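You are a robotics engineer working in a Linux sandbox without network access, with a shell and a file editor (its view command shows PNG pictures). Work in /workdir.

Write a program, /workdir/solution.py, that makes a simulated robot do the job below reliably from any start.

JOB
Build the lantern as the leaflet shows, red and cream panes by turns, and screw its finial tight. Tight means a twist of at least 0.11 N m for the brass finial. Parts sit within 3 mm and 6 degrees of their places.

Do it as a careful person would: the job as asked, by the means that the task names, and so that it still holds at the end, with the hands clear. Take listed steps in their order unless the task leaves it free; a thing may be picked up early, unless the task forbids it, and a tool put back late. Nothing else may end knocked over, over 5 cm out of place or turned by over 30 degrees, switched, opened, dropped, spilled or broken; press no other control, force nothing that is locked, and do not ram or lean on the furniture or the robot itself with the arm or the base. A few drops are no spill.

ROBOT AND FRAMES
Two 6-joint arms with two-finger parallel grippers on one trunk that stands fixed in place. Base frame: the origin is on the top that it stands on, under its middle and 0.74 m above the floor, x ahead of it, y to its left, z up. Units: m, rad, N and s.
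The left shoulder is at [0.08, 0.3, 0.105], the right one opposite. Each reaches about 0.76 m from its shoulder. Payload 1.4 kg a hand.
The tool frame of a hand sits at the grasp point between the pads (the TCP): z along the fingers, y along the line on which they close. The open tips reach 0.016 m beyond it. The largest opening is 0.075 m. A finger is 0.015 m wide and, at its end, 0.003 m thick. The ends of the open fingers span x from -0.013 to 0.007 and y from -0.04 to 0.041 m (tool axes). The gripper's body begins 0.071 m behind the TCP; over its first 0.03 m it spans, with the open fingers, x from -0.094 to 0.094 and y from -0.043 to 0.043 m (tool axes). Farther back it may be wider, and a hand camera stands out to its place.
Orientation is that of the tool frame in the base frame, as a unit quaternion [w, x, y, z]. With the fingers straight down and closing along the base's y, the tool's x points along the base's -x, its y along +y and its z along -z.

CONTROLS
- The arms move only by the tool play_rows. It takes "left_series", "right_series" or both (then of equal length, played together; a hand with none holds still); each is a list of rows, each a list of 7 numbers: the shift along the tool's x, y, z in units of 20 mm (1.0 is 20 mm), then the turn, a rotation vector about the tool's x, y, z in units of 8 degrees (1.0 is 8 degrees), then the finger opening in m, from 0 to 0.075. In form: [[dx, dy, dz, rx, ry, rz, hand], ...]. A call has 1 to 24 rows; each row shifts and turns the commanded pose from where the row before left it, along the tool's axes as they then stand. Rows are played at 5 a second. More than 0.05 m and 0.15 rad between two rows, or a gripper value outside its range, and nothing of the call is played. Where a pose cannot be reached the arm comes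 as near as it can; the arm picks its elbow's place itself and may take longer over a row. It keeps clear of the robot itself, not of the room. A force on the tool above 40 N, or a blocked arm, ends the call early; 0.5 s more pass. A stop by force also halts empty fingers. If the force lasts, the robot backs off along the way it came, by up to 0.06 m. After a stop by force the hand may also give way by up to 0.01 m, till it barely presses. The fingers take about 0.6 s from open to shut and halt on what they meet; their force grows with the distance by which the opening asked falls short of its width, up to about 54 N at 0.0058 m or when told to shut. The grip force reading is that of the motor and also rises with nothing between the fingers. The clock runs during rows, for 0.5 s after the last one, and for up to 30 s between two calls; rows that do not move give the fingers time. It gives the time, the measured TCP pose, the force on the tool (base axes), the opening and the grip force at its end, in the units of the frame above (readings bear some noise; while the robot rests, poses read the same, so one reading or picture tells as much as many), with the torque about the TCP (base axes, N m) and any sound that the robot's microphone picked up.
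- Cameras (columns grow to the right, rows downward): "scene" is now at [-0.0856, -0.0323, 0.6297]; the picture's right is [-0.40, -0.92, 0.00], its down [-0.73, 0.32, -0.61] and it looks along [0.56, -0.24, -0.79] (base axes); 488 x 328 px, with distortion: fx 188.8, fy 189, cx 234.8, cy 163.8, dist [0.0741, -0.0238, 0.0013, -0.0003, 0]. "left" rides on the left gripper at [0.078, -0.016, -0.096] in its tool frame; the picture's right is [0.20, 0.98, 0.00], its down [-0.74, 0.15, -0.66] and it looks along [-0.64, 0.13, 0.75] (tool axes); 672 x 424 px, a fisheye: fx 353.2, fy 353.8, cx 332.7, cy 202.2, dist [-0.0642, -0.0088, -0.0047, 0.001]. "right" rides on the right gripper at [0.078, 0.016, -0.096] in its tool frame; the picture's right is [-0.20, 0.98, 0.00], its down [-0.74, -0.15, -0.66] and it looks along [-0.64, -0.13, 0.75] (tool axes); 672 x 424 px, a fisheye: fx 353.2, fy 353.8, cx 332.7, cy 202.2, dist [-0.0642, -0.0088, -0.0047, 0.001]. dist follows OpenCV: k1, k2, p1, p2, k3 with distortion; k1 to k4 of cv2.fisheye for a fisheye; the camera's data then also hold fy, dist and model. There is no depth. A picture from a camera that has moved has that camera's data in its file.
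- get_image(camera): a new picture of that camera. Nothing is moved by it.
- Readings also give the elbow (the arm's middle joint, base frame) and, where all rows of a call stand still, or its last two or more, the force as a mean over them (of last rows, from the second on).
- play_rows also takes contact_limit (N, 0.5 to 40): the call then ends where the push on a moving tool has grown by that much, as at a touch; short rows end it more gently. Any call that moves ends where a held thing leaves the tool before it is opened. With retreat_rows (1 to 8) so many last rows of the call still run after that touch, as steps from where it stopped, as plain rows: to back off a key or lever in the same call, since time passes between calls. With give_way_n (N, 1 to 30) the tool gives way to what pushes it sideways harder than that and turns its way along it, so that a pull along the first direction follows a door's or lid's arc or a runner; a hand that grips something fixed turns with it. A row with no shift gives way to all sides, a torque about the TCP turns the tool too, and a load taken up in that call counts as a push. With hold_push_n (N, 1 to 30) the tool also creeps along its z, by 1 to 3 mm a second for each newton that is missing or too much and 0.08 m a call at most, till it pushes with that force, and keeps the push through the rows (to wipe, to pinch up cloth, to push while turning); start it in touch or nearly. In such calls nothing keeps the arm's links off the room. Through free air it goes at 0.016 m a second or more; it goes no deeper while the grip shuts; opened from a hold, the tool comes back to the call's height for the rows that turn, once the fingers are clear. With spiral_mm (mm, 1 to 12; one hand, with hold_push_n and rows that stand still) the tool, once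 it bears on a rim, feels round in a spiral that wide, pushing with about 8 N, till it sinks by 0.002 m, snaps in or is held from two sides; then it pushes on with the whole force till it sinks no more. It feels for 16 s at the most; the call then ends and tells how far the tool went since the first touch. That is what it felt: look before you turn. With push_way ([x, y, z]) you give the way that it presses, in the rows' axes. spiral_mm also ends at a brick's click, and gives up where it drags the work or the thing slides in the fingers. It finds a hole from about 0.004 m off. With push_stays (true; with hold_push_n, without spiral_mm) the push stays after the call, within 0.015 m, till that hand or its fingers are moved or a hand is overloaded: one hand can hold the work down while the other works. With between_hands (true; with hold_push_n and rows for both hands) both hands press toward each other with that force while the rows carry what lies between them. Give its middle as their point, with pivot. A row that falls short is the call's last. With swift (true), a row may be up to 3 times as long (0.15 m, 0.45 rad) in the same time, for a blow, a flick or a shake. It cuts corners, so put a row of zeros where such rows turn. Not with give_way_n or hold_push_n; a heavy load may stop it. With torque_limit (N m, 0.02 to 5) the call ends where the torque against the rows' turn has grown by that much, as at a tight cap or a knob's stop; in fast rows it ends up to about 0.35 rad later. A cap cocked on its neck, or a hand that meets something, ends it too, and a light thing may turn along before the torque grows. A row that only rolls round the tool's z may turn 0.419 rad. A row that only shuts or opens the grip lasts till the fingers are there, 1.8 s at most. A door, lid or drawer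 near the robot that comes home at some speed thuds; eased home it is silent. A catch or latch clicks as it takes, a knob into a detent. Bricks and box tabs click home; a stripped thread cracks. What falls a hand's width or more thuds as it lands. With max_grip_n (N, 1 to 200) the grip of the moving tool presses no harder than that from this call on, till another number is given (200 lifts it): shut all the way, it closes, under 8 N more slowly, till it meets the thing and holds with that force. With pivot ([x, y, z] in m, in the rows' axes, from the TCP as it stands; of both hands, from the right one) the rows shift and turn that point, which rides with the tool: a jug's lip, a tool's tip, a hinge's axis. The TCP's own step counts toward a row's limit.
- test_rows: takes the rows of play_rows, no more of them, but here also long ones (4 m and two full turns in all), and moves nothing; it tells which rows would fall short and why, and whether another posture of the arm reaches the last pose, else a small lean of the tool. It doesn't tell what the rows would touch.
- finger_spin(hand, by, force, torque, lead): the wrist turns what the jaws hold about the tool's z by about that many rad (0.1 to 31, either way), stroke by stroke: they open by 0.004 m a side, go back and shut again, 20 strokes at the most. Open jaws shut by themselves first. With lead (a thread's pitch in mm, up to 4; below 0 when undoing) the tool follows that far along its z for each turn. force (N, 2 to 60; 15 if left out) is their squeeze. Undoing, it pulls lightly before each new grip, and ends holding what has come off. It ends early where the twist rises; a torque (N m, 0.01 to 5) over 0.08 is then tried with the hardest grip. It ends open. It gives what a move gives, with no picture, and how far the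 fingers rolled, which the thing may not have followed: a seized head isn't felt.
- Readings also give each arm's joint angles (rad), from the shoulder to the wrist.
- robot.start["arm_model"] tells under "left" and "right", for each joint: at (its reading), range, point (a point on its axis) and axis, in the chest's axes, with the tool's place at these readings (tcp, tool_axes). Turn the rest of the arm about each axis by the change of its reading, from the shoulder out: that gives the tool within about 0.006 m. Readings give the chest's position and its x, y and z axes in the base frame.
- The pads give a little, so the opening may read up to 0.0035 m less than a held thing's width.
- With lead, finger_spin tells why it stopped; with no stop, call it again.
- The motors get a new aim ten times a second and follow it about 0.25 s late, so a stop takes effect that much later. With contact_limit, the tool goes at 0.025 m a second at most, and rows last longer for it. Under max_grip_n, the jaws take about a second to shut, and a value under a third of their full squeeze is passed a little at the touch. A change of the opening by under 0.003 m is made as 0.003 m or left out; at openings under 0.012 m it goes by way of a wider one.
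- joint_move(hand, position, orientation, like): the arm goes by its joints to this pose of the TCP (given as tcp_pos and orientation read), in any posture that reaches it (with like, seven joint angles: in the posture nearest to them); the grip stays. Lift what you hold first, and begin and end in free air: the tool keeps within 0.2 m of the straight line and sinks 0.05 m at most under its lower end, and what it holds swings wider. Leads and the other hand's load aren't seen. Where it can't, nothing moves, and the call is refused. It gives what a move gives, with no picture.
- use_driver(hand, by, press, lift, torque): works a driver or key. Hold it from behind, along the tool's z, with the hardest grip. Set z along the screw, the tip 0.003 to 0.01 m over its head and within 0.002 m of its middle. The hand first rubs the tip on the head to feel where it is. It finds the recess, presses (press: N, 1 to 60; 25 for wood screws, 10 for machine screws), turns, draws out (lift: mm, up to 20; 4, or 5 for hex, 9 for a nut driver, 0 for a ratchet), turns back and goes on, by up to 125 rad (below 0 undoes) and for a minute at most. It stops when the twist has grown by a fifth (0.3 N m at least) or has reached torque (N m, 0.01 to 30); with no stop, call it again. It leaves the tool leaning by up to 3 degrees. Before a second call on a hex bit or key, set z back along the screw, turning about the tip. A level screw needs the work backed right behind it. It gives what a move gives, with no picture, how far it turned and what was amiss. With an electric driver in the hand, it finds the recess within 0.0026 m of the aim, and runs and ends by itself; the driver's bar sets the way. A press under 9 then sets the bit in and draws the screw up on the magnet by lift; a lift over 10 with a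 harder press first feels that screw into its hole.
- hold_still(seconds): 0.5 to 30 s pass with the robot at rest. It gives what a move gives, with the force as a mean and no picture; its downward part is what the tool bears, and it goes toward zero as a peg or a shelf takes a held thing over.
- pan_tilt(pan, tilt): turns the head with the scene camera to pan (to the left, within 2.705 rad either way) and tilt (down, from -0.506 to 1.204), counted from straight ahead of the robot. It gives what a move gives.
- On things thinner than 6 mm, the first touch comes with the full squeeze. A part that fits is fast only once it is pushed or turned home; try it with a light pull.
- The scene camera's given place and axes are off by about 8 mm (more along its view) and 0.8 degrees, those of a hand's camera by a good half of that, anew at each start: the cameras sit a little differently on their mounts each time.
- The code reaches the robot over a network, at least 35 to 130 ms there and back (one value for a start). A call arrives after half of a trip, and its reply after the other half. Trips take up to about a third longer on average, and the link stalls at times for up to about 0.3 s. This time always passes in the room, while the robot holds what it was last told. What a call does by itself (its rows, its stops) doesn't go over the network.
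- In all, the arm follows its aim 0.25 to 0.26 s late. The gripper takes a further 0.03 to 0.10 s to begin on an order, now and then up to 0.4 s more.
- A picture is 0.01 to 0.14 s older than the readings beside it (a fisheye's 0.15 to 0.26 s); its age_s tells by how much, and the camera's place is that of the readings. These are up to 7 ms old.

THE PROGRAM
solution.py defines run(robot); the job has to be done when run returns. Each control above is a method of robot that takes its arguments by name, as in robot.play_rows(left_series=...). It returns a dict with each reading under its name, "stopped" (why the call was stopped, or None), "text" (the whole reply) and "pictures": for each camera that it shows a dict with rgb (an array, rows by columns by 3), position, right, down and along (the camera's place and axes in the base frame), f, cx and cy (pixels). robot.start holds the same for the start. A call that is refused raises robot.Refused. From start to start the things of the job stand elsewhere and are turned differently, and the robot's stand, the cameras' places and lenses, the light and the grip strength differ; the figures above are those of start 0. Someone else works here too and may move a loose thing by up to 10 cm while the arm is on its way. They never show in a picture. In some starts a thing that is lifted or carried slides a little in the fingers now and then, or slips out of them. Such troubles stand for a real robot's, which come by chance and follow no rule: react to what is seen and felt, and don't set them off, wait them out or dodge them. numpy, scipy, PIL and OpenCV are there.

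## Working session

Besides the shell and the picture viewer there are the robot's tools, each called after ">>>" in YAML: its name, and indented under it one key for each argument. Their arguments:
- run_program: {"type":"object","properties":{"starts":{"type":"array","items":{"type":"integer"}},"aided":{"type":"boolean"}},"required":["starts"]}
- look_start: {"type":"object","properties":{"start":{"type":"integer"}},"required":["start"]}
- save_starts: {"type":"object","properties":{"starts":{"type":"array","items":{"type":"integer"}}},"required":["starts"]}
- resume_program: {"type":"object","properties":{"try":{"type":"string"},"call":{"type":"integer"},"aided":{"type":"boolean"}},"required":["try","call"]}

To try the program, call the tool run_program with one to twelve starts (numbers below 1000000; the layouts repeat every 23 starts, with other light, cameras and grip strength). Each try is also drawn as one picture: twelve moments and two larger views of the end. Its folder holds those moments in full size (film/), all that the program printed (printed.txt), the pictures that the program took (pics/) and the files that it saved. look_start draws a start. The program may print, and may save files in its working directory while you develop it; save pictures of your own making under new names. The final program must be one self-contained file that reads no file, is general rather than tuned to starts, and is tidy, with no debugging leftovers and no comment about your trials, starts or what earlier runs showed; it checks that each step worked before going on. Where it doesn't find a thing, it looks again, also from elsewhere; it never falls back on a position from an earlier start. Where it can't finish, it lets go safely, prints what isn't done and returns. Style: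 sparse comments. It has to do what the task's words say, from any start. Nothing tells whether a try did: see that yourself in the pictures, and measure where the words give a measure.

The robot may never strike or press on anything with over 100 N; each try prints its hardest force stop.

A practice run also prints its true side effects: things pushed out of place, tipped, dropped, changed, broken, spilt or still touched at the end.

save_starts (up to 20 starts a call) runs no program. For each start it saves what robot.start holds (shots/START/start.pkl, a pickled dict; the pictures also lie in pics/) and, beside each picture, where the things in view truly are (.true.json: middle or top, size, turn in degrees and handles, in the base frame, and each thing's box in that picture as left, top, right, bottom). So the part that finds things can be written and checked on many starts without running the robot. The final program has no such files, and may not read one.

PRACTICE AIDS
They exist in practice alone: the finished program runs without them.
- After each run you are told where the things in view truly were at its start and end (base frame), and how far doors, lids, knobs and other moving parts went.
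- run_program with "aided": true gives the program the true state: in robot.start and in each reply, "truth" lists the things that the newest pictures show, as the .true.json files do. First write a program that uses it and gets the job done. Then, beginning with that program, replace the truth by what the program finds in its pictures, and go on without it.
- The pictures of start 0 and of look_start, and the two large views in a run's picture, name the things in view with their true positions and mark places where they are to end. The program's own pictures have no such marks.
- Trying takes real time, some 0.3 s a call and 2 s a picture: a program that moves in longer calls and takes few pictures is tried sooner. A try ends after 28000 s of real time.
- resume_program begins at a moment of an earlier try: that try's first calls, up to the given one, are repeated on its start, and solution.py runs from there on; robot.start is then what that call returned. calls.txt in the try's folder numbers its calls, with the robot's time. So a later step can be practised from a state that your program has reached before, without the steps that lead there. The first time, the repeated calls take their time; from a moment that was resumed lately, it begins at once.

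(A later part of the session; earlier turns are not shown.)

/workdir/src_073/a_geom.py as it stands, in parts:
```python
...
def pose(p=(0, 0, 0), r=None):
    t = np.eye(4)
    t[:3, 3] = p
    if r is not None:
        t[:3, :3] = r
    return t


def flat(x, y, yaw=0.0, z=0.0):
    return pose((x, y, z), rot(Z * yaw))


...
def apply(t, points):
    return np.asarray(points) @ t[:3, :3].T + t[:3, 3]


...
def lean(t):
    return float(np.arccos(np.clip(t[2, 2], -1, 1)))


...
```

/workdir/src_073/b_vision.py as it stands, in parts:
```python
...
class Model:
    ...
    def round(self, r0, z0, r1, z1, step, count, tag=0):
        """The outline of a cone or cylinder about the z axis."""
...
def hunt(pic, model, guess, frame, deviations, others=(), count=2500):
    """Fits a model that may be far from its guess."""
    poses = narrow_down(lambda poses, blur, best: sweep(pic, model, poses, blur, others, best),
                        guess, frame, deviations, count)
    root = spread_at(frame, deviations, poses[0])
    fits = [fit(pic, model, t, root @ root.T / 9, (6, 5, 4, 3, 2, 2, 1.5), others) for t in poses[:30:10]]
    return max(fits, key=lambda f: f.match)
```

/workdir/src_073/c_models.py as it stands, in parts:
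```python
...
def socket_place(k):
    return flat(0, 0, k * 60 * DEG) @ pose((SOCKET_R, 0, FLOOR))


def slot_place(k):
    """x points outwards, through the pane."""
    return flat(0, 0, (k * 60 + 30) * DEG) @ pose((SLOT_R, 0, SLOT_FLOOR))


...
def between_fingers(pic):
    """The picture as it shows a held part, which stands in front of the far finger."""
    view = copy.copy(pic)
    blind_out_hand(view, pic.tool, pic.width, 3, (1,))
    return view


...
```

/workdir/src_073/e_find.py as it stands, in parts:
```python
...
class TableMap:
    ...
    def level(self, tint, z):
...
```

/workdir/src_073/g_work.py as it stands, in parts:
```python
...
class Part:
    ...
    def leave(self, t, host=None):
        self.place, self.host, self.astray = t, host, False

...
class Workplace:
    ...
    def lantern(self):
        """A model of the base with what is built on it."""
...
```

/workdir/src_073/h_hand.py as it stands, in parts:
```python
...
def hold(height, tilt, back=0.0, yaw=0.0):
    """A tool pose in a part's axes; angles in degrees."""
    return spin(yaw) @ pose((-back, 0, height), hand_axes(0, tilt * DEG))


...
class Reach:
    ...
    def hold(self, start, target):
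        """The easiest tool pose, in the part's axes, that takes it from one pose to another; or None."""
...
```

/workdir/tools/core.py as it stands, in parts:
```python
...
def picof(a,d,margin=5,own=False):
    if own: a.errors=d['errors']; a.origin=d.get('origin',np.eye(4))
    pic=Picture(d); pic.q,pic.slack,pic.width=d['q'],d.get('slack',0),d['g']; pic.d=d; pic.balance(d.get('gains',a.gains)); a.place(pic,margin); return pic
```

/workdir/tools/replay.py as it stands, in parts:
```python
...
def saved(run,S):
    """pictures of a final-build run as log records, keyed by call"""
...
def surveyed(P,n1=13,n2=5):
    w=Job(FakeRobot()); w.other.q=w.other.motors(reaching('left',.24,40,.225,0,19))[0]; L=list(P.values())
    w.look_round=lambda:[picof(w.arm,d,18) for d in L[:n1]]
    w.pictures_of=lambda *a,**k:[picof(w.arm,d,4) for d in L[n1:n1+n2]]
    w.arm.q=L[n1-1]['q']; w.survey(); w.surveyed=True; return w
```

View /tmp/v3.png

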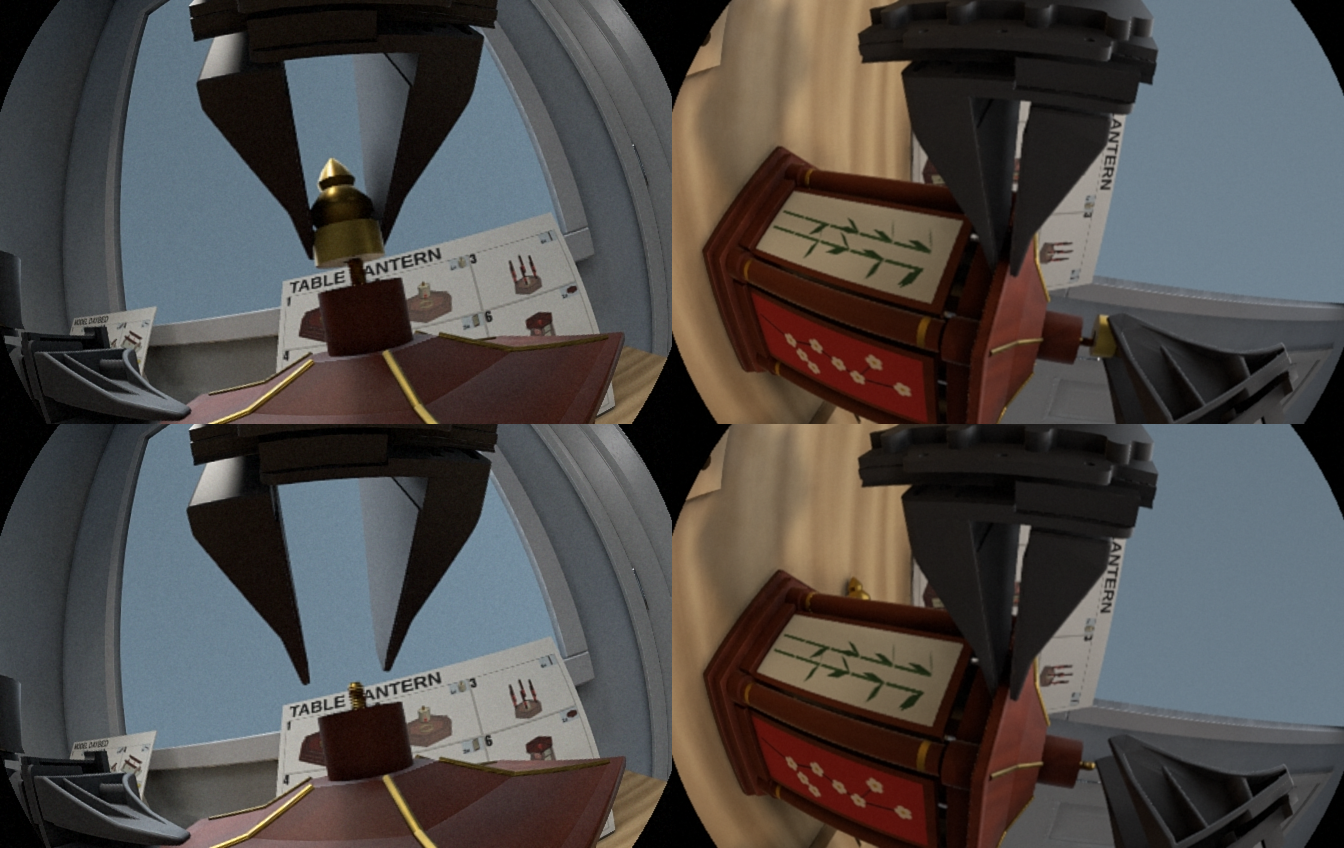

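```bash
cd /workdir; cat tools/replay.py; sed -n 135,212p src/c_models.py; cat src/b_vision.py
```

```text
from st import *
import json,os
def saved(run,S):
    """pictures of a final-build run as log records, keyed by call"""
    st=pickle.load(open(f'/workdir/shots/{S}/start.pkl','rb')); out={}
    def cam(d):
        u,_,v=np.linalg.svd(np.array([d['right'],d['down'],d['along']],float).T); return pose(d['position'],u@v)
    M={}
    for side in('left','right'):
        M[side]=inv(forward(side,np.array(st[side+'_joint angles'])[[0,1,3,4,5,6]]))@cam(st['pictures'][side])
    for f in glob.glob(f'/workdir/runs/{run:03d}_start{S}/pics/*.json'):
        n,side=os.path.basename(f)[:-5].split('_')
        if side not in M: continue
        d=json.load(open(f)); d['rgb']=cv2.imread(f[:-5]+'.png')[...,::-1]; d['cam']=side
        d['q']=inverse(side,cam(d)@inv(M[side]))[0]; d['g']=.075; d['slack']=np.zeros(6); d['call']=int(n)
        if int(n): out[int(n)]=d
    ks=sorted(out)
    for a,b in zip(ks,ks[1:]):
        if out[a]['cam']==out[b]['cam']: out[b]['slack']=np.clip(-(out[b]['q']-out[a]['q'])/(.15*DEG),-1,1)
    return {k:out[k] for k in ks}
def surveyed(P,n1=13,n2=5):
    w=Job(FakeRobot()); w.other.q=w.other.motors(reaching('left',.24,40,.225,0,19))[0]; L=list(P.values())
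    w.look_round=lambda:[picof(w.arm,d,18) for d in L[:n1]]
    w.pictures_of=lambda *a,**k:[picof(w.arm,d,4) for d in L[n1:n1+n2]]
    w.arm.q=L[n1-1]['q']; w.survey(); w.surveyed=True; return w


def make_candle():
    m = Model("white")
    m.lathe([(19, 0), (19, CANDLE_TOP / MM)], ANY, 0.005)
    m.circle((0, 0, CANDLE_TOP), 0.019, -Z, 36)
    m.round(0.0043, 0.0523, 0.001, 0.066, BLUER, 4)
    m.rim(0.0043, 0.0523, (1, -0.4), (1, 0.25), BLUER, 12)
    m.prism((0, 0), 0.0035, CANDLE_TOP, 0.002, 0.066, 6)
    m.balls = np.vstack([strung((*p, 0.002), (*p, CANDLE_TOP - 0.002), 4, 0.002) for p in corners(0.017, 12)]
                        + [[0, 0, 0.06, 0.006]])
    m.tinted = m.balls[:-1, :3]
    return m


def make_roof():
    m = Model()
    under, eave = 0.013, 0.017
    ribs = [(0.024, 0.037), (0.0483, 0.0259), (0.085, 0.0187)]
    m.prism((0, 0), BASE_R, under, BASE_R, eave, 6)
    m.prism((0, 0), BASE_R - 0.001, eave, 0.0483, 0.025, 6)
    m.prism((0, 0), 0.0483, 0.025, 0.024, 0.036, 6)
    m.prism((0, 0), HUB_R, under, HUB_R, HUB_TOP, 16)
    m.prism((0, 0), 0.0017, HUB_TOP, 0.0017, STUD_TOP, 6)
    m.circle((0, 0, HUB_TOP), HUB_R, ANY, 28)
    m.circle((0, 0, 0.0361), HUB_R, BRIGHTER, 20)
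    m.round(HUB_R, 0.0361, HUB_R, HUB_TOP, BRIGHTER, 5)
    m.round(0.0021, HUB_TOP, 0.0021, STUD_TOP, -TO_BRASS, 4)
    for k in range(6):
        a, b, out = bearing(k * 60 * DEG), bearing((k + 1) * 60 * DEG), bearing((k * 60 + 30) * DEG)
        for (r0, z0), (r1, z1) in zip(ribs, ribs[1:]):
            m.rod(a * r0 + z0 * Z, a * r1 + z1 * Z, 0.00086, -TO_BRASS, 6)
        m.crease(a * BASE_R + eave * Z, b * BASE_R + eave * Z, out, Z + 0.2 * out, GREENER, 12)
        m.crease(a * BASE_R + under * Z, b * BASE_R + under * Z, out, -Z, GREENER, 12)
        m.prism(a * SOCKET_R, 0.009, 0, 0.009, under, 6)
        m.box((-0.005, -0.03, 0), (0.005, 0.03, under), shifted(slot_place(k), -Z * SLOT_FLOOR))
    m.balls = np.vstack([hexagon_balls(BASE_R - 0.002, 0.015, 0.003), hexagon_balls(SOCKET_R + 0.002, 0.007, 0.007),
                         hexagon_balls(0.05, 0.02, 0.007), hexagon_balls(0.025, 0.025, 0.012)])
    m.tinted = m.balls[:, :3]
    return m


def make_finial():
    m = Model("brass")
    profile = [(12.7, 0), (12.7, 12), (9, 12), (11.6, 17.5), (11.9, 20.5), (6, 27.5), (7.2, 31.2), (0.5, 41.5)]
    m.lathe(profile, BLUER, 0.003)
    m.circle((0, 0, 0), 0.0031, BRIGHTER, 10)
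    m.balls = np.array([(*p, 0.002, 0.002) for p in corners(0.0107, 10)] + [(0, 0, 0.02, 0.012), (0, 0, 0.035, 0.006)])
    m.tinted = np.vstack([m.balls[:10, :3], spaced(0.01 * Z, 0.038 * Z, 10)])
    return m


def make_rack(half, stock):
    m = Model()
    for model, t in stock:
        m.include(model, t)
    m.box(np.multiply(half, [-1, -1, 0]), half)
    return m


def make_pane_rack(stock):
    m = make_rack((0.128, 0.036, 0.015), stock)
    for t in PANE_PLACES:
        if all(length(gap(t, taken)[:3]) > 0.01 for _, taken in stock):
            mouth = t[:3, 3] + 0.012 * Z
            for s in (-1, 1):
                side, end = mouth + s * 0.0027 * X, mouth + s * 0.0274 * Y
                m.line(side - 0.027 * Y, side + 0.027 * Y, s * X, BRIGHTER, 8)
                m.line(end - 0.0018 * X, end + 0.0018 * X, s * Y, BRIGHTER, 4)
    return m


BASE, POST, CANDLE, ROOF, FINIAL = make_base(), make_post(), make_candle(), make_roof(), make_finial()
RED, CREAM, ANY_PANE = make_pane(REDDER, 0.0004), make_pane(GREENER), make_pane()
POST_PLACES = [pose((x, y, 0.002)) for x in (-0.023, 0.023) for y in (-0.046, 0, 0.046)]
PANE_PLACES = [pose(((k - 2.5) * 0.045, 0, 0.003)) for k in range(6)]
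POST_RACK = make_rack((0.039, 0.065, 0.014), [(POST, t) for t in POST_PLACES])
PANE_RACK = make_pane_rack([(ANY_PANE, t) for t in PANE_PLACES])


# ---------------------------------------------------------------- pictures

def ramp(x, low, high):
    return np.clip((x - low) / (high - low), 0, 1)


# Pictures are balanced to give the table this colour. Materials then go by the log of red over green,
# the log of green over blue, and the brightness.
TABLE_COLOUR = np.array([112.0, 91.0, 68.0])
TINTS = {
    "wood": lambda u, v, b: ramp(u, 0.33, 0.47),
    "brass": lambda u, v, b: ramp(v - u, 0.25, 0.5) * ramp(b, 20, 35),
    "white": lambda u, v, b: ramp(u + v, 0.34, 0.24) * ramp(b, 45, 70),
    "red": lambda u, v, b: ramp(u - v, 0.55, 0.8),
}


class Picture:
    def __init__(self, data):
        self.rgb = np.asarray(data["rgb"], np.float32)
        self.soft = cv2.GaussianBlur(self.rgb, (0, 0), 0.6)
        u, _, v = np.linalg.svd(np.array([data["right"], data["down"], data["along"]], float).T)
        self.read = pose(data["position"], u @ v)
        self.pose = self.read
        self.f = np.array([data["f"], data.get("fy", data["f"])], float)
        self.c = np.array([data["cx"], data["cy"]], float)
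        self.k = np.r_[np.asarray(data.get("dist", []), float), np.zeros(5)][:5]
        self.fisheye = data.get("model") == "fisheye"
        self.size = np.array(self.rgb.shape[1::-1])
        self.blind = np.zeros(self.rgb.shape[:2], np.uint8)
        self.tints = {}

    def balance(self, gains):
        self.rgb, self.soft, self.tints = self.rgb * np.float32(gains), self.soft * np.float32(gains), {}

    def tint(self, name):
        """How much each pixel looks like a material, from 0 to 1."""
        if name not in self.tints:
            r, g, b = np.moveaxis(np.log(self.soft + 4), -1, 0)
            self.tints[name] = TINTS[name](r - g, g - b, self.soft.max(2)).astype(np.float32)
        return self.tints[name]

    def pixels(self, c):
        """Pixels of points given in the camera's axes."""
        k = self.k
        if self.fisheye:
            r = np.hypot(c[..., 0], c[..., 1]) + 1e-12
            t = np.minimum(np.arctan2(r, c[..., 2]), 1.35)
            s = t * t
            m = c[..., :2] * (t * (1 + s * (k[0] + s * (k[1] + s * (k[2] + s * k[3])))) / r)[..., None]
        else:
            x, y = (c[..., i] / np.maximum(c[..., 2], 1e-3) for i in (0, 1))
            s = np.minimum(x * x + y * y, 3.0)
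            g = 1 + s * (k[0] + s * (k[1] + s * k[4]))
            m = np.stack([x * g + 2 * k[2] * x * y + k[3] * (s + 2 * x * x),
                          y * g + 2 * k[3] * x * y + k[2] * (s + 2 * y * y)], -1)
        return m * self.f + self.c

    def project(self, points):
        return self.pixels(apply(inv(self.pose), points))

    def rays(self, uv):
        """Unit rays through pixels, in the camera's axes."""
        uv = np.asarray(uv, float)
        m = (uv - self.c) / self.f
        for _ in range(25):
            if self.fisheye:
                t = np.linalg.norm(m, axis=-1, keepdims=True)
                c = np.concatenate([unit(m) * np.sin(t), np.cos(t)], -1)
            else:
                c = unit(np.concatenate([m, np.ones_like(m[..., :1])], -1))
            m = m + 0.8 * (uv - self.pixels(c)) / self.f
        return c

    def project_at(self, poses, points):
        t = inv(self.pose) @ np.asarray(poses)
        return self.pixels(points @ t[:, :3, :3].transpose(0, 2, 1) + t[:, None, :3, 3])

    def on_level(self, uv, z):
        d = self.rays(uv) @ self.pose[:3, :3].T
        return self.pose[:3, 3] + d * ((z - self.pose[2, 3]) / np.minimum(d[..., 2], -1e-3))[..., None]

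    def usable(self, uv, border=4):
        inside = ((uv > border) & (uv < self.size - 1 - border)).all(-1)
        if self.fisheye:
            inside &= np.linalg.norm(uv - self.c, axis=-1) < 0.49 * self.size[0]
        i = np.clip(np.rint(uv), 0, self.size - 1).astype(int)
        return inside & (self.blind[i[..., 1], i[..., 0]] == 0)

    def sample(self, uv, image=None):
        image = self.soft if image is None else image
        m = np.ascontiguousarray(uv, np.float32).reshape(-1, 2)
        count = len(m)
        m = np.vstack([m, np.zeros((-count % 512 + 512, 2), np.float32)]).reshape(-1, 512, 2)
        out = cv2.remap(image, m, None, cv2.INTER_LINEAR, borderMode=cv2.BORDER_REPLICATE)
        return out.reshape((-1,) + image.shape[2:])[:count].reshape(uv.shape[:-1] + image.shape[2:])


# ---------------------------------------------------------------- models and their fit

# Colour steps across an edge, seen from its inner side to its outer side.
BRIGHTER = np.array([0.33, 0.33, 0.33])
GREENER = np.array([0.0, 1.0, 0.0])
BLUER = np.array([-0.5, 0.0, 1.3])
REDDER = np.array([1.5, -1.0, -0.5])
TO_BRASS = np.array([-0.1, 1.2, -0.6])
ANY = np.zeros(3)
OUTER, HEAD, SILK = 1, 2, 3


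def marks_of(points, along, outward, step, tag):
    """Rows of point, direction, outer side, colour step and tag."""
    n = len(points)
    return np.hstack([np.broadcast_to(a, (n, 3)) for a in (points, along, outward, step)] + [np.full((n, 1), tag)])


def spaced(a, b, count):
    a, b = np.asarray(a, float), np.asarray(b, float)
    return a + (b - a) * (np.arange(count)[:, None] + 0.5) / count


class Model:
    """Edges to look for, convex solids that hide them, balls (x, y, z, radius) for its bulk, and points of a tint."""

    def __init__(self, tint="wood"):
        self.marks = np.zeros((0, 13))
        self.contours = []
        self.solids = []
        self.balls = np.zeros((0, 4))
        self.tint, self.tinted = tint, np.zeros((0, 3))

    def line(self, a, b, outward, step, count, tag=0):
        self.marks = np.vstack([self.marks, marks_of(spaced(a, b, count), unit(np.subtract(b, a)), outward, step, tag)])

    def circle(self, centre, r, step, count, tag=0, outward=None):
        a = np.arange(count) * 2 * np.pi / count
        out = np.c_[np.cos(a), np.sin(a), 0 * a]
        rows = marks_of(np.asarray(centre) + r * out, np.cross(Z, out), out if outward is None else outward, step, tag)
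        self.marks = np.vstack([self.marks, rows])

    def round(self, r0, z0, r1, z1, step, count, tag=0):
        """The outline of a cone or cylinder about the z axis."""
        r, z = spaced((r0, z0), (r1, z1), count).T
        slope = (r1 - r0) / (z1 - z0)

        def contour(eye):
            c = (r + slope * (eye[2] - z)) / max(length(eye[:2]), 1e-6)
            ok = np.tile(np.abs(c) < 0.95, 2)
            a = heading(eye) + np.outer([-1, 1], np.arccos(c.clip(-1, 1))).ravel()
            out = np.c_[np.cos(a), np.sin(a), 0 * a]
            points = out * np.tile(r, 2)[:, None] + np.outer(np.tile(z, 2), Z)
            return marks_of(points, unit(Z + slope * out), out, step, tag)[ok]

        self.contours.append(contour)

    def rim(self, r, z, below, above, step, count, tag=0):
        """A round edge between faces with (r, z) normals, which counts where just one of them is seen."""
        a = np.arange(count) * 2 * np.pi / count
        out = np.c_[np.cos(a), np.sin(a), 0 * a]
        points, faces = out * r + z * Z, [out * n[0] + Z * n[1] for n in (below, above)]
        rows = marks_of(points, np.cross(Z, out), sum(faces), step, tag)
        self.contours.append(lambda eye: rows[np.prod([((eye - points) * n).sum(1) for n in faces], 0) < 0])

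    def lathe(self, profile, step, spacing):
        """A solid turned about the z axis, from (r, z) points in mm that go up its side."""
        p = np.array([(0, profile[0][1])] + profile + [(0, profile[-1][1])]) * MM
        normals = unit(np.diff(p, axis=0)[:, ::-1] * [1, -1])
        for (r0, z0), (r1, z1), below, above in zip(p[1:], p[2:], normals, normals[1:]):
            if below[0] * above[1] - below[1] * above[0] > 0:
                self.rim(r0, z0, below, above, step, 4 + int(r0 / 0.0004), OUTER)
            if z1 > z0:
                self.round(r0, z0, r1, z1, step, 1 + int((z1 - z0) / spacing), OUTER)
                self.prism((0, 0), r0, z0, r1, z1, 16 if max(r0, r1) > 0.005 else 8)

    def rod(self, a, b, r, step, count, tag=0):
        points, along = np.tile(spaced(a, b, count), (2, 1)), unit(np.subtract(b, a))
        sides = np.repeat([-1.0, 1.0], count)[:, None]

        def contour(eye):
            out = unit(np.cross(along, eye - points)) * sides
            return marks_of(points + r * out, along, out, step, tag)

        self.contours.append(contour)

    def crease(self, a, b, face, other, step, count, tag=0):
        """An edge between two faces, which counts where just one of them is seen."""
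        rows = marks_of(spaced(a, b, count), unit(np.subtract(b, a)), np.add(face, other), step, tag)
        self.contours.append(lambda eye: rows[:count * int(np.dot(face, eye - a) * np.dot(other, eye - a) < 0)])

    def prism(self, centre, r0, z0, r1, z1, sides=12):
        a = (np.arange(sides) + 0.5) * 2 * np.pi / sides
        c = np.cos(np.pi / sides)

        def walls(r, slope):
            n = np.c_[np.cos(a), np.sin(a), np.full(sides, -slope)]
            return np.c_[n, n[:, :2] @ np.asarray(centre)[:2] + r * c - slope * z0] / np.hypot(1, slope)

        slope = (r1 - r0) / (z1 - z0) * c
        bounds = [walls(max(r0, r1), 0.0)] * int(abs(slope) > 1)
        self.solids.append(np.vstack([walls(r0, slope), *bounds, [0, 0, 1, z1], [0, 0, -1, -z0]]))

    def box(self, low, high, t=np.eye(4)):
        self.solids.append(box_solid(low, high, t))

    def include(self, other, t):
        def contour(eye):
            m = other.seen_from(apply(inv(t), eye))
            return np.hstack([apply(t, m[:, :3]), m[:, 3:6] @ t[:3, :3].T, m[:, 6:9] @ t[:3, :3].T, m[:, 9:]])

        self.contours.append(contour)
        self.solids += [moved_solid(s, t) for s in other.solids]
        return self

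    @property
    def middle(self):
        return Z * (self.tinted[:, 2].min() + self.tinted[:, 2].max()) / 2

    def seen_from(self, eye):
        return np.vstack([self.marks] + [contour(eye) for contour in self.contours])


def strung(a, b, count, radius=0.0):
    t = np.arange(count)[:, None] / (count - 1)
    return np.hstack([np.asarray(a) * (1 - t) + np.asarray(b) * t, np.full((count, 1), radius)])


def moved_balls(balls, t):
    return np.c_[apply(t, balls[:, :3]), balls[:, 3]]


def box_solid(low, high, t=np.eye(4)):
    return moved_solid(np.c_[np.vstack([np.eye(3), -np.eye(3)]), np.r_[high, -np.asarray(low)]], t)


def moved_solid(planes, t):
    n = planes[:, :3] @ t[:3, :3].T
    return np.c_[n, planes[:, 3] + n @ t[:3, 3]]


def hidden(points, eye, solids, grow=-0.0003):
    out = np.zeros(len(points), bool)
    d = eye - points
    for s in solids:
        k = d @ s[:, :3].T
        k[np.abs(k) < 1e-12] = 1e-12
        t = (s[:, 3] + grow - points @ s[:, :3].T) / k
        out |= np.where(k < 0, t, 0).max(1).clip(0) < np.where(k > 0, t, 1).min(1).clip(None, 1)
    return out


def find_edges(pic, uv, normal, step, reach):
    """For each mark the offset along its normal of the best colour step, and its strength."""
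    s = np.arange(-reach - 1.5, reach + 1.51, 0.5)
    along = normal[:, ::-1] * [1, -1]
    grid = (uv[:, None, None] + normal[:, None, None] * s[None, :, None, None]
            + along[:, None, None] * np.array([-1.2, 0, 1.2])[None, None, :, None])
    v = pic.sample(grid).mean(2)
    rise = v[:, 4:] - v[:, :-4]
    signed = np.abs(step).sum(1) > 0
    g = np.where(signed[:, None], (rise * step[:, None]).sum(2), np.linalg.norm(rise, axis=2) * 0.6)
    s = s[2:-2]
    peak = np.zeros_like(g, bool)
    peak[:, 1:-1] = (g[:, 1:-1] >= g[:, :-2]) & (g[:, 1:-1] > g[:, 2:])
    strength = g / (6 + 0.1 * v[:, 2:-2].mean(2))
    merit = np.where(peak, np.tanh(np.maximum(strength, 0) / 2.5) * np.exp(-0.5 * (s / (0.9 * reach)) ** 2), 0)
    k = merit.argmax(1).clip(1, len(s) - 2)
    i = np.arange(len(uv))
    a, b, c = g[i, k - 1], g[i, k], g[i, k + 1]
    fine = np.clip(0.5 * (a - c) / np.minimum(a - 2 * b + c, -1e-6), -0.5, 0.5)
    return s[k] + 0.5 * fine, np.where(merit[i, k] > 0, strength[i, k], 0)


# A model's pose in the base frame, what the edges tell about it (own axes), the share of marks met and their number.
Fit = collections.namedtuple("Fit", "pose info match seen")


def outline(pic, model, t, others=()):
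    """The marks of a model that a picture should show."""
    to_cam = inv(pic.pose) @ t
    eye = inv(to_cam)[:3, 3]
    marks = model.seen_from(eye)
    marks = marks[pic.usable(pic.pixels(apply(to_cam, marks[:, :3])))]
    marks = marks[~hidden(marks[:, :3], eye, model.solids)]
    beside = marks[:, :3] + 0.0004 * unit(marks[:, 6:9])
    behind = beside + 0.004 * unit(beside - eye)
    if OUTER in marks[:, 12]:
        marks = marks[(marks[:, 12] != OUTER) | ~hidden(behind, 2 * beside - eye, model.solids, 0.0)]
    if len(others) and len(marks):
        marks = marks[~hidden(apply(t, marks[:, :3]), pic.pose[:3, 3], others, 0.0015)]
    return marks


def edge_rows(pic, marks, t, reach):
    to_cam = inv(pic.pose) @ t
    r = to_cam[:3, :3]
    c = apply(to_cam, marks[:, :3])
    uv = pic.pixels(c)
    slope = np.stack([(pic.pixels(c + 1e-5 * r[:, i]) - uv) / 1e-5 for i in range(3)], -1)
    normal = unit(np.einsum("nij,nj->ni", slope, marks[:, 3:6]))[:, ::-1] * [1, -1]
    side = np.einsum("ni,nij,nj->n", normal, slope, marks[:, 6:9])
    normal = normal * np.where(side < 0, -1, 1)[:, None]
    offset, strength = find_edges(pic, uv, normal, marks[:, 9:12], reach)
    g = np.einsum("ni,nij->nj", normal, slope)
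    return np.hstack([g, np.cross(marks[:, :3], g)]), offset, strength


def fit(pics, model, guess, spread, reaches=(4, 3, 2, 2, 1.5), others=(), start=None):
    """Fits a model to the edges in pictures; spread is the guess's 6 x 6 covariance or deviations."""
    pics = pics if isinstance(pics, (list, tuple)) else [pics]
    spread = np.asarray(spread, float)
    prior = np.linalg.inv(spread if spread.ndim == 2 else np.diag(spread ** 2 + 1e-14))
    t = guess if start is None else start
    for n, reach in enumerate(reaches):
        if n % 2 == 0:
            marks = [outline(p, model, t, others) for p in pics]
        rows = [edge_rows(p, m, t, reach) for p, m in zip(pics, marks) if len(m)]
        if not rows:
            return Fit(t, np.zeros((6, 6)), 0.0, 0)
        jac, offset, strength = (np.concatenate(a) for a in zip(*rows))
        trust = np.clip((strength - 0.35) / 1.2, 0, 1) / 0.6 ** 2
        d = np.zeros(6)
        for scale in np.geomspace(reach, max(0.5, 0.25 * reach), 5):
            w = trust / (1 + ((offset - jac @ d) / scale) ** 2) ** 2
            info = jac.T @ (jac * w[:, None])
            d = np.linalg.solve(info + prior, jac.T @ (w * offset) + prior @ gap(t, guess))
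        t = nudged(t, d)
    hits = (np.abs(offset - jac @ d) < 0.8) & (strength > 0.6)
    return Fit(t, info, float(hits.mean()), len(hits))


def sweep(pic, model, poses, blur=2.0, others=(), around=None, tag=None):
    """How well the model's edges, or those with a tag, meet the picture's at each of many nearby poses."""
    around = poses[len(poses) // 2] if around is None else around
    marks = outline(pic, model, around, others)
    marks = marks if tag is None else marks[marks[:, 12] == tag]
    if len(marks) < 8:
        return np.zeros(len(poses))
    marks = marks[::max(1, len(marks) // 160)]
    image = cv2.GaussianBlur(pic.rgb, (0, 0), blur * 0.6)
    to_cam = inv(pic.pose)
    base = apply(to_cam @ around, marks[:, :3])
    r = (to_cam @ around)[:3, :3]
    uv = pic.pixels(base)
    normal = unit(pic.pixels(base + 1e-5 * marks[:, 3:6] @ r.T) - uv)[:, ::-1] * [1, -1]
    side = ((pic.pixels(base + 1e-5 * marks[:, 6:9] @ r.T) - uv) * normal).sum(1)
    normal = normal * np.where(side < 0, -blur, blur)[:, None] * 0.75
    uv = pic.project_at(poses, marks[:, :3])
    a, b = pic.sample(uv - normal, image), pic.sample(uv + normal, image)
    signed = np.abs(marks[:, 9:12]).sum(1) > 0
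    g = np.where(signed, ((b - a) * marks[:, 9:12]).sum(2), 0.4 * np.linalg.norm(b - a, axis=2))
    return (np.tanh(g / (12 + 0.1 * (a + b).mean(2))) * pic.usable(uv)).mean(1)


def spread_at(frame, deviations, t):
    """The root of the covariance of pose t, where it is uncertain along and about another frame's axes."""
    r, p = (inv(t) @ frame)[:3, :3], (inv(t) @ frame)[:3, 3]
    return np.block([[r, skew(p) @ r], [0 * r, r]]) * deviations


def narrow_down(score, guess, frame, deviations, count):
    """The best poses round a guess, by deviations along and about a frame's axes, searched coarsely at first."""
    rng, in_frame, best, kept = np.random.default_rng(0), inv(frame) @ guess, guess, np.zeros((1, 6))
    for blur, noise in ((9, 1.2), (7, 0.5), (5, 0.25), (3.5, 0.12), (2.5, 0.06)):
        tries = np.vstack([kept, kept[np.arange(count) % len(kept)] + noise * rng.normal(size=(count, 6))])
        moves = np.tile(np.eye(4), (len(tries), 1, 1))
        moves[:, :3, 3] = (tries * deviations)[:, :3]
        moves[:, :3, :3] = Rotation.from_rotvec((tries * deviations)[:, 3:]).as_matrix()
        poses = frame @ moves @ in_frame
        order = np.argsort(0.002 * (tries ** 2).sum(1) - score(poses, blur, best))[:40]
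        kept, best = tries[order], poses[order[0]]
    return poses[order]


def hunt(pic, model, guess, frame, deviations, others=(), count=2500):
    """Fits a model that may be far from its guess."""
    poses = narrow_down(lambda poses, blur, best: sweep(pic, model, poses, blur, others, best),
                        guess, frame, deviations, count)
    root = spread_at(frame, deviations, poses[0])
    fits = [fit(pic, model, t, root @ root.T / 9, (6, 5, 4, 3, 2, 2, 1.5), others) for t in poses[:30:10]]
    return max(fits, key=lambda f: f.match)
```

```bash
cd /workdir; cat tools/st.py; cat > /tmp/t30.py <<'EOF'
import sys; sys.path.insert(0,'/workdir/tools')
from replay import *
np.set_printoptions(precision=4,suppress=True,linewidth=180)
P=saved(73,54); w=surveyed(P); arm=w.arm
Q=saved(74,54)
w.base.leave(flat(.316,-.196,83*DEG)); w.candle.leave(pose(Z*FLOOR),w.base)
for k,p in enumerate(w.posts): p.leave(socket_place(k),w.base)
for k,p in enumerate(w.panes): p.leave(slot_place(k),w.base)
w.roof.leave(pose(Z*ROOF_Z),w.base)
pic=picof(arm,P[959],4); f=hunt(pic,w.lantern(),w.base.pose,w.base.pose,np.r_[8*MM,8*MM,2*MM,.5*DEG,.5*DEG,3*DEG]); print(f.match,f.pose[:3,3]); w.base.leave(level(f.pose))
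g0=hold(.017,64,.008)
if __name__=='__main__':
  print(arm.errors/np.r_[[DEG]*6,[MM]*3,[DEG]*3,MM,DEG,DEG,[DEG]*10])
  for k,d,wd in ((886,P[886],.048),(889,P[889],.0235),(893,P[893],.0235),(905,P[905],.0235),(940,Q[940],.0235)):
    d['g']=wd; pic=picof(arm,d,4); t=pic.tool; g=t@inv(g0)
    f=hunt(between_fingers(pic) if wd<.03 else pic,FINIAL,g,t,np.r_[4*MM,3*MM,4*MM,3*DEG,5*DEG,3*DEG])
    h=inv(t)@f.pose; print(k,(d['q']/DEG).round(1),'match %.2f/%d'%(f.match,f.seen),'finial',f.pose[:3,3],'lean %.1f'%(lean(f.pose)/DEG),'in hand: foot',h[:3,3]/MM,'tilt',np.arccos(-t[2,2])/DEG)
    if k>890:
        r=hunt(pic,ROOF,w.roof.pose,w.roof.pose,np.r_[4*MM,4*MM,3*MM,1*DEG,1*DEG,2*DEG])
        r2=fit(pic,ROOF,w.roof.pose,SWAY,WIDE)
        for r in (r,r2): print('    roof %.2f/%d'%(r.match,r.seen),r.pose[:3,3],'lean %.1f'%(lean(r.pose)/DEG),'foot - hub top',(f.pose[:3,3]-apply(r.pose,Z*HUB_TOP))/MM)
EOF
python3 /tmp/t30.py
```

```text
from core import *
class FakeRobot:
    Refused=KeyError
    start={s+k:v for s in('left','right') for k,v in {'_joint angles':[0,.4,0,1.3,1.3,1.5,0],'_contact_force':[0]*3,'_torque':[0]*3,'_gripper_width':.075}.items()}
def state(fn):
    d=pickle.load(open(fn,'rb')); w=Job(FakeRobot()); w.__dict__.update(d.get('extra',{}))
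    w.fixed,w.in_hand=d['fixed'],d['in_hand']
    w.other.q=w.other.motors(reaching('left',.24,40,.225,0,19))[0]
    for a,v in zip((w.other,w.arm),d['arms']): a.__dict__.update(v)
    w.parts=[Part(n,globals()[m],t) for n,m,t,h in d['parts']]
    for p,(n,m,t,h) in zip(w.parts,d['parts']): p.host=None if h is None else w.rack if h=='rack' else w.parts[h]
    if 'racks' in d: w.rack.place,w.post_rack.place=d['racks']
    one=lambda n:[p for p in w.parts if p.name==n]
    w.base,w.roof,w.candle,w.finial=(one(n)[0] for n in('base','roof','candle','finial')); w.posts,w.panes=one('post'),one('pane')
    w.held=None if d['held'] is None else w.parts[d['held']]; return w
0.44878048780487806 [ 0.3078 -0.1897  0.0021]
[ 0.0001  0.1717  0.0584  1.6014 -2.8197 -1.776   2.8081 -4.7294 -0.6995  0.5298  0.3919 -0.2908 -2.438  -0.1463 -0.692   0.158  -0.0091 -0.0048  0.0447  0.0699  0.0819  0.8992
 -1.1766  4.8724  3.6366]
886 [-37.5  30.7 100.3  71.6 104.  -20.3] match 0.71/78 finial [ 0.2111 -0.4846  0.0115] lean 91.4 in hand: foot [11.6574  0.5468 13.312 ] tilt 25.567513507192512
889 [-37.2  30.5  99.5  73.2 103.9 -20.4] match 0.69/58 finial [ 0.2118 -0.483   0.0178] lean 90.6 in hand: foot [11.7481  1.6477 12.8753] tilt 25.864471325662585
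893 [ 22.5 -44.5 125.2  31.9  91.4   1.7] match 0.72/58 finial [ 0.3107 -0.1891  0.2379] lean 1.3 in hand: foot [10.0546  1.7011 15.5122] tilt 65.42577420150825
    roof 0.55/165 [ 0.3101 -0.1896  0.1542] lean 0.8 foot - hub top [ 0.5986  1.3269 25.6209]
    roof 0.52/165 [ 0.3102 -0.1897  0.1542] lean 0.7 foot - hub top [ 0.3433  1.2616 25.6957]
905 [ 21.3 -42.9 125.4  32.9  90.4   2.3] match 0.61/59 finial [ 0.3125 -0.1892  0.2262] lean 2.8 in hand: foot [ 9.7213  1.639  15.9164] tilt 62.75607358637933
    roof 0.55/187 [ 0.3108 -0.1895  0.1545] lean 0.8 foot - hub top [ 1.709   1.1295 13.6933]
    roof 0.52/187 [ 0.3109 -0.1896  0.1544] lean 0.7 foot - hub top [ 1.5429  1.1199 13.7237]
940 [ 21.3 -42.7 127.2  29.7  90.6   2.3] match 0.55/62 finial [ 0.3194 -0.1873  0.2228] lean 2.8 in hand: foot [ 9.7551  1.5264 15.9846] tilt 63.93271384927977
    roof 0.53/169 [ 0.3121 -0.1899  0.1546] lean 0.9 foot - hub top [ 7.5154  3.562  10.2129]
    roof 0.57/169 [ 0.312  -0.19    0.1545] lean 0.8 foot - hub top [ 7.3875  3.512  10.2911]
```

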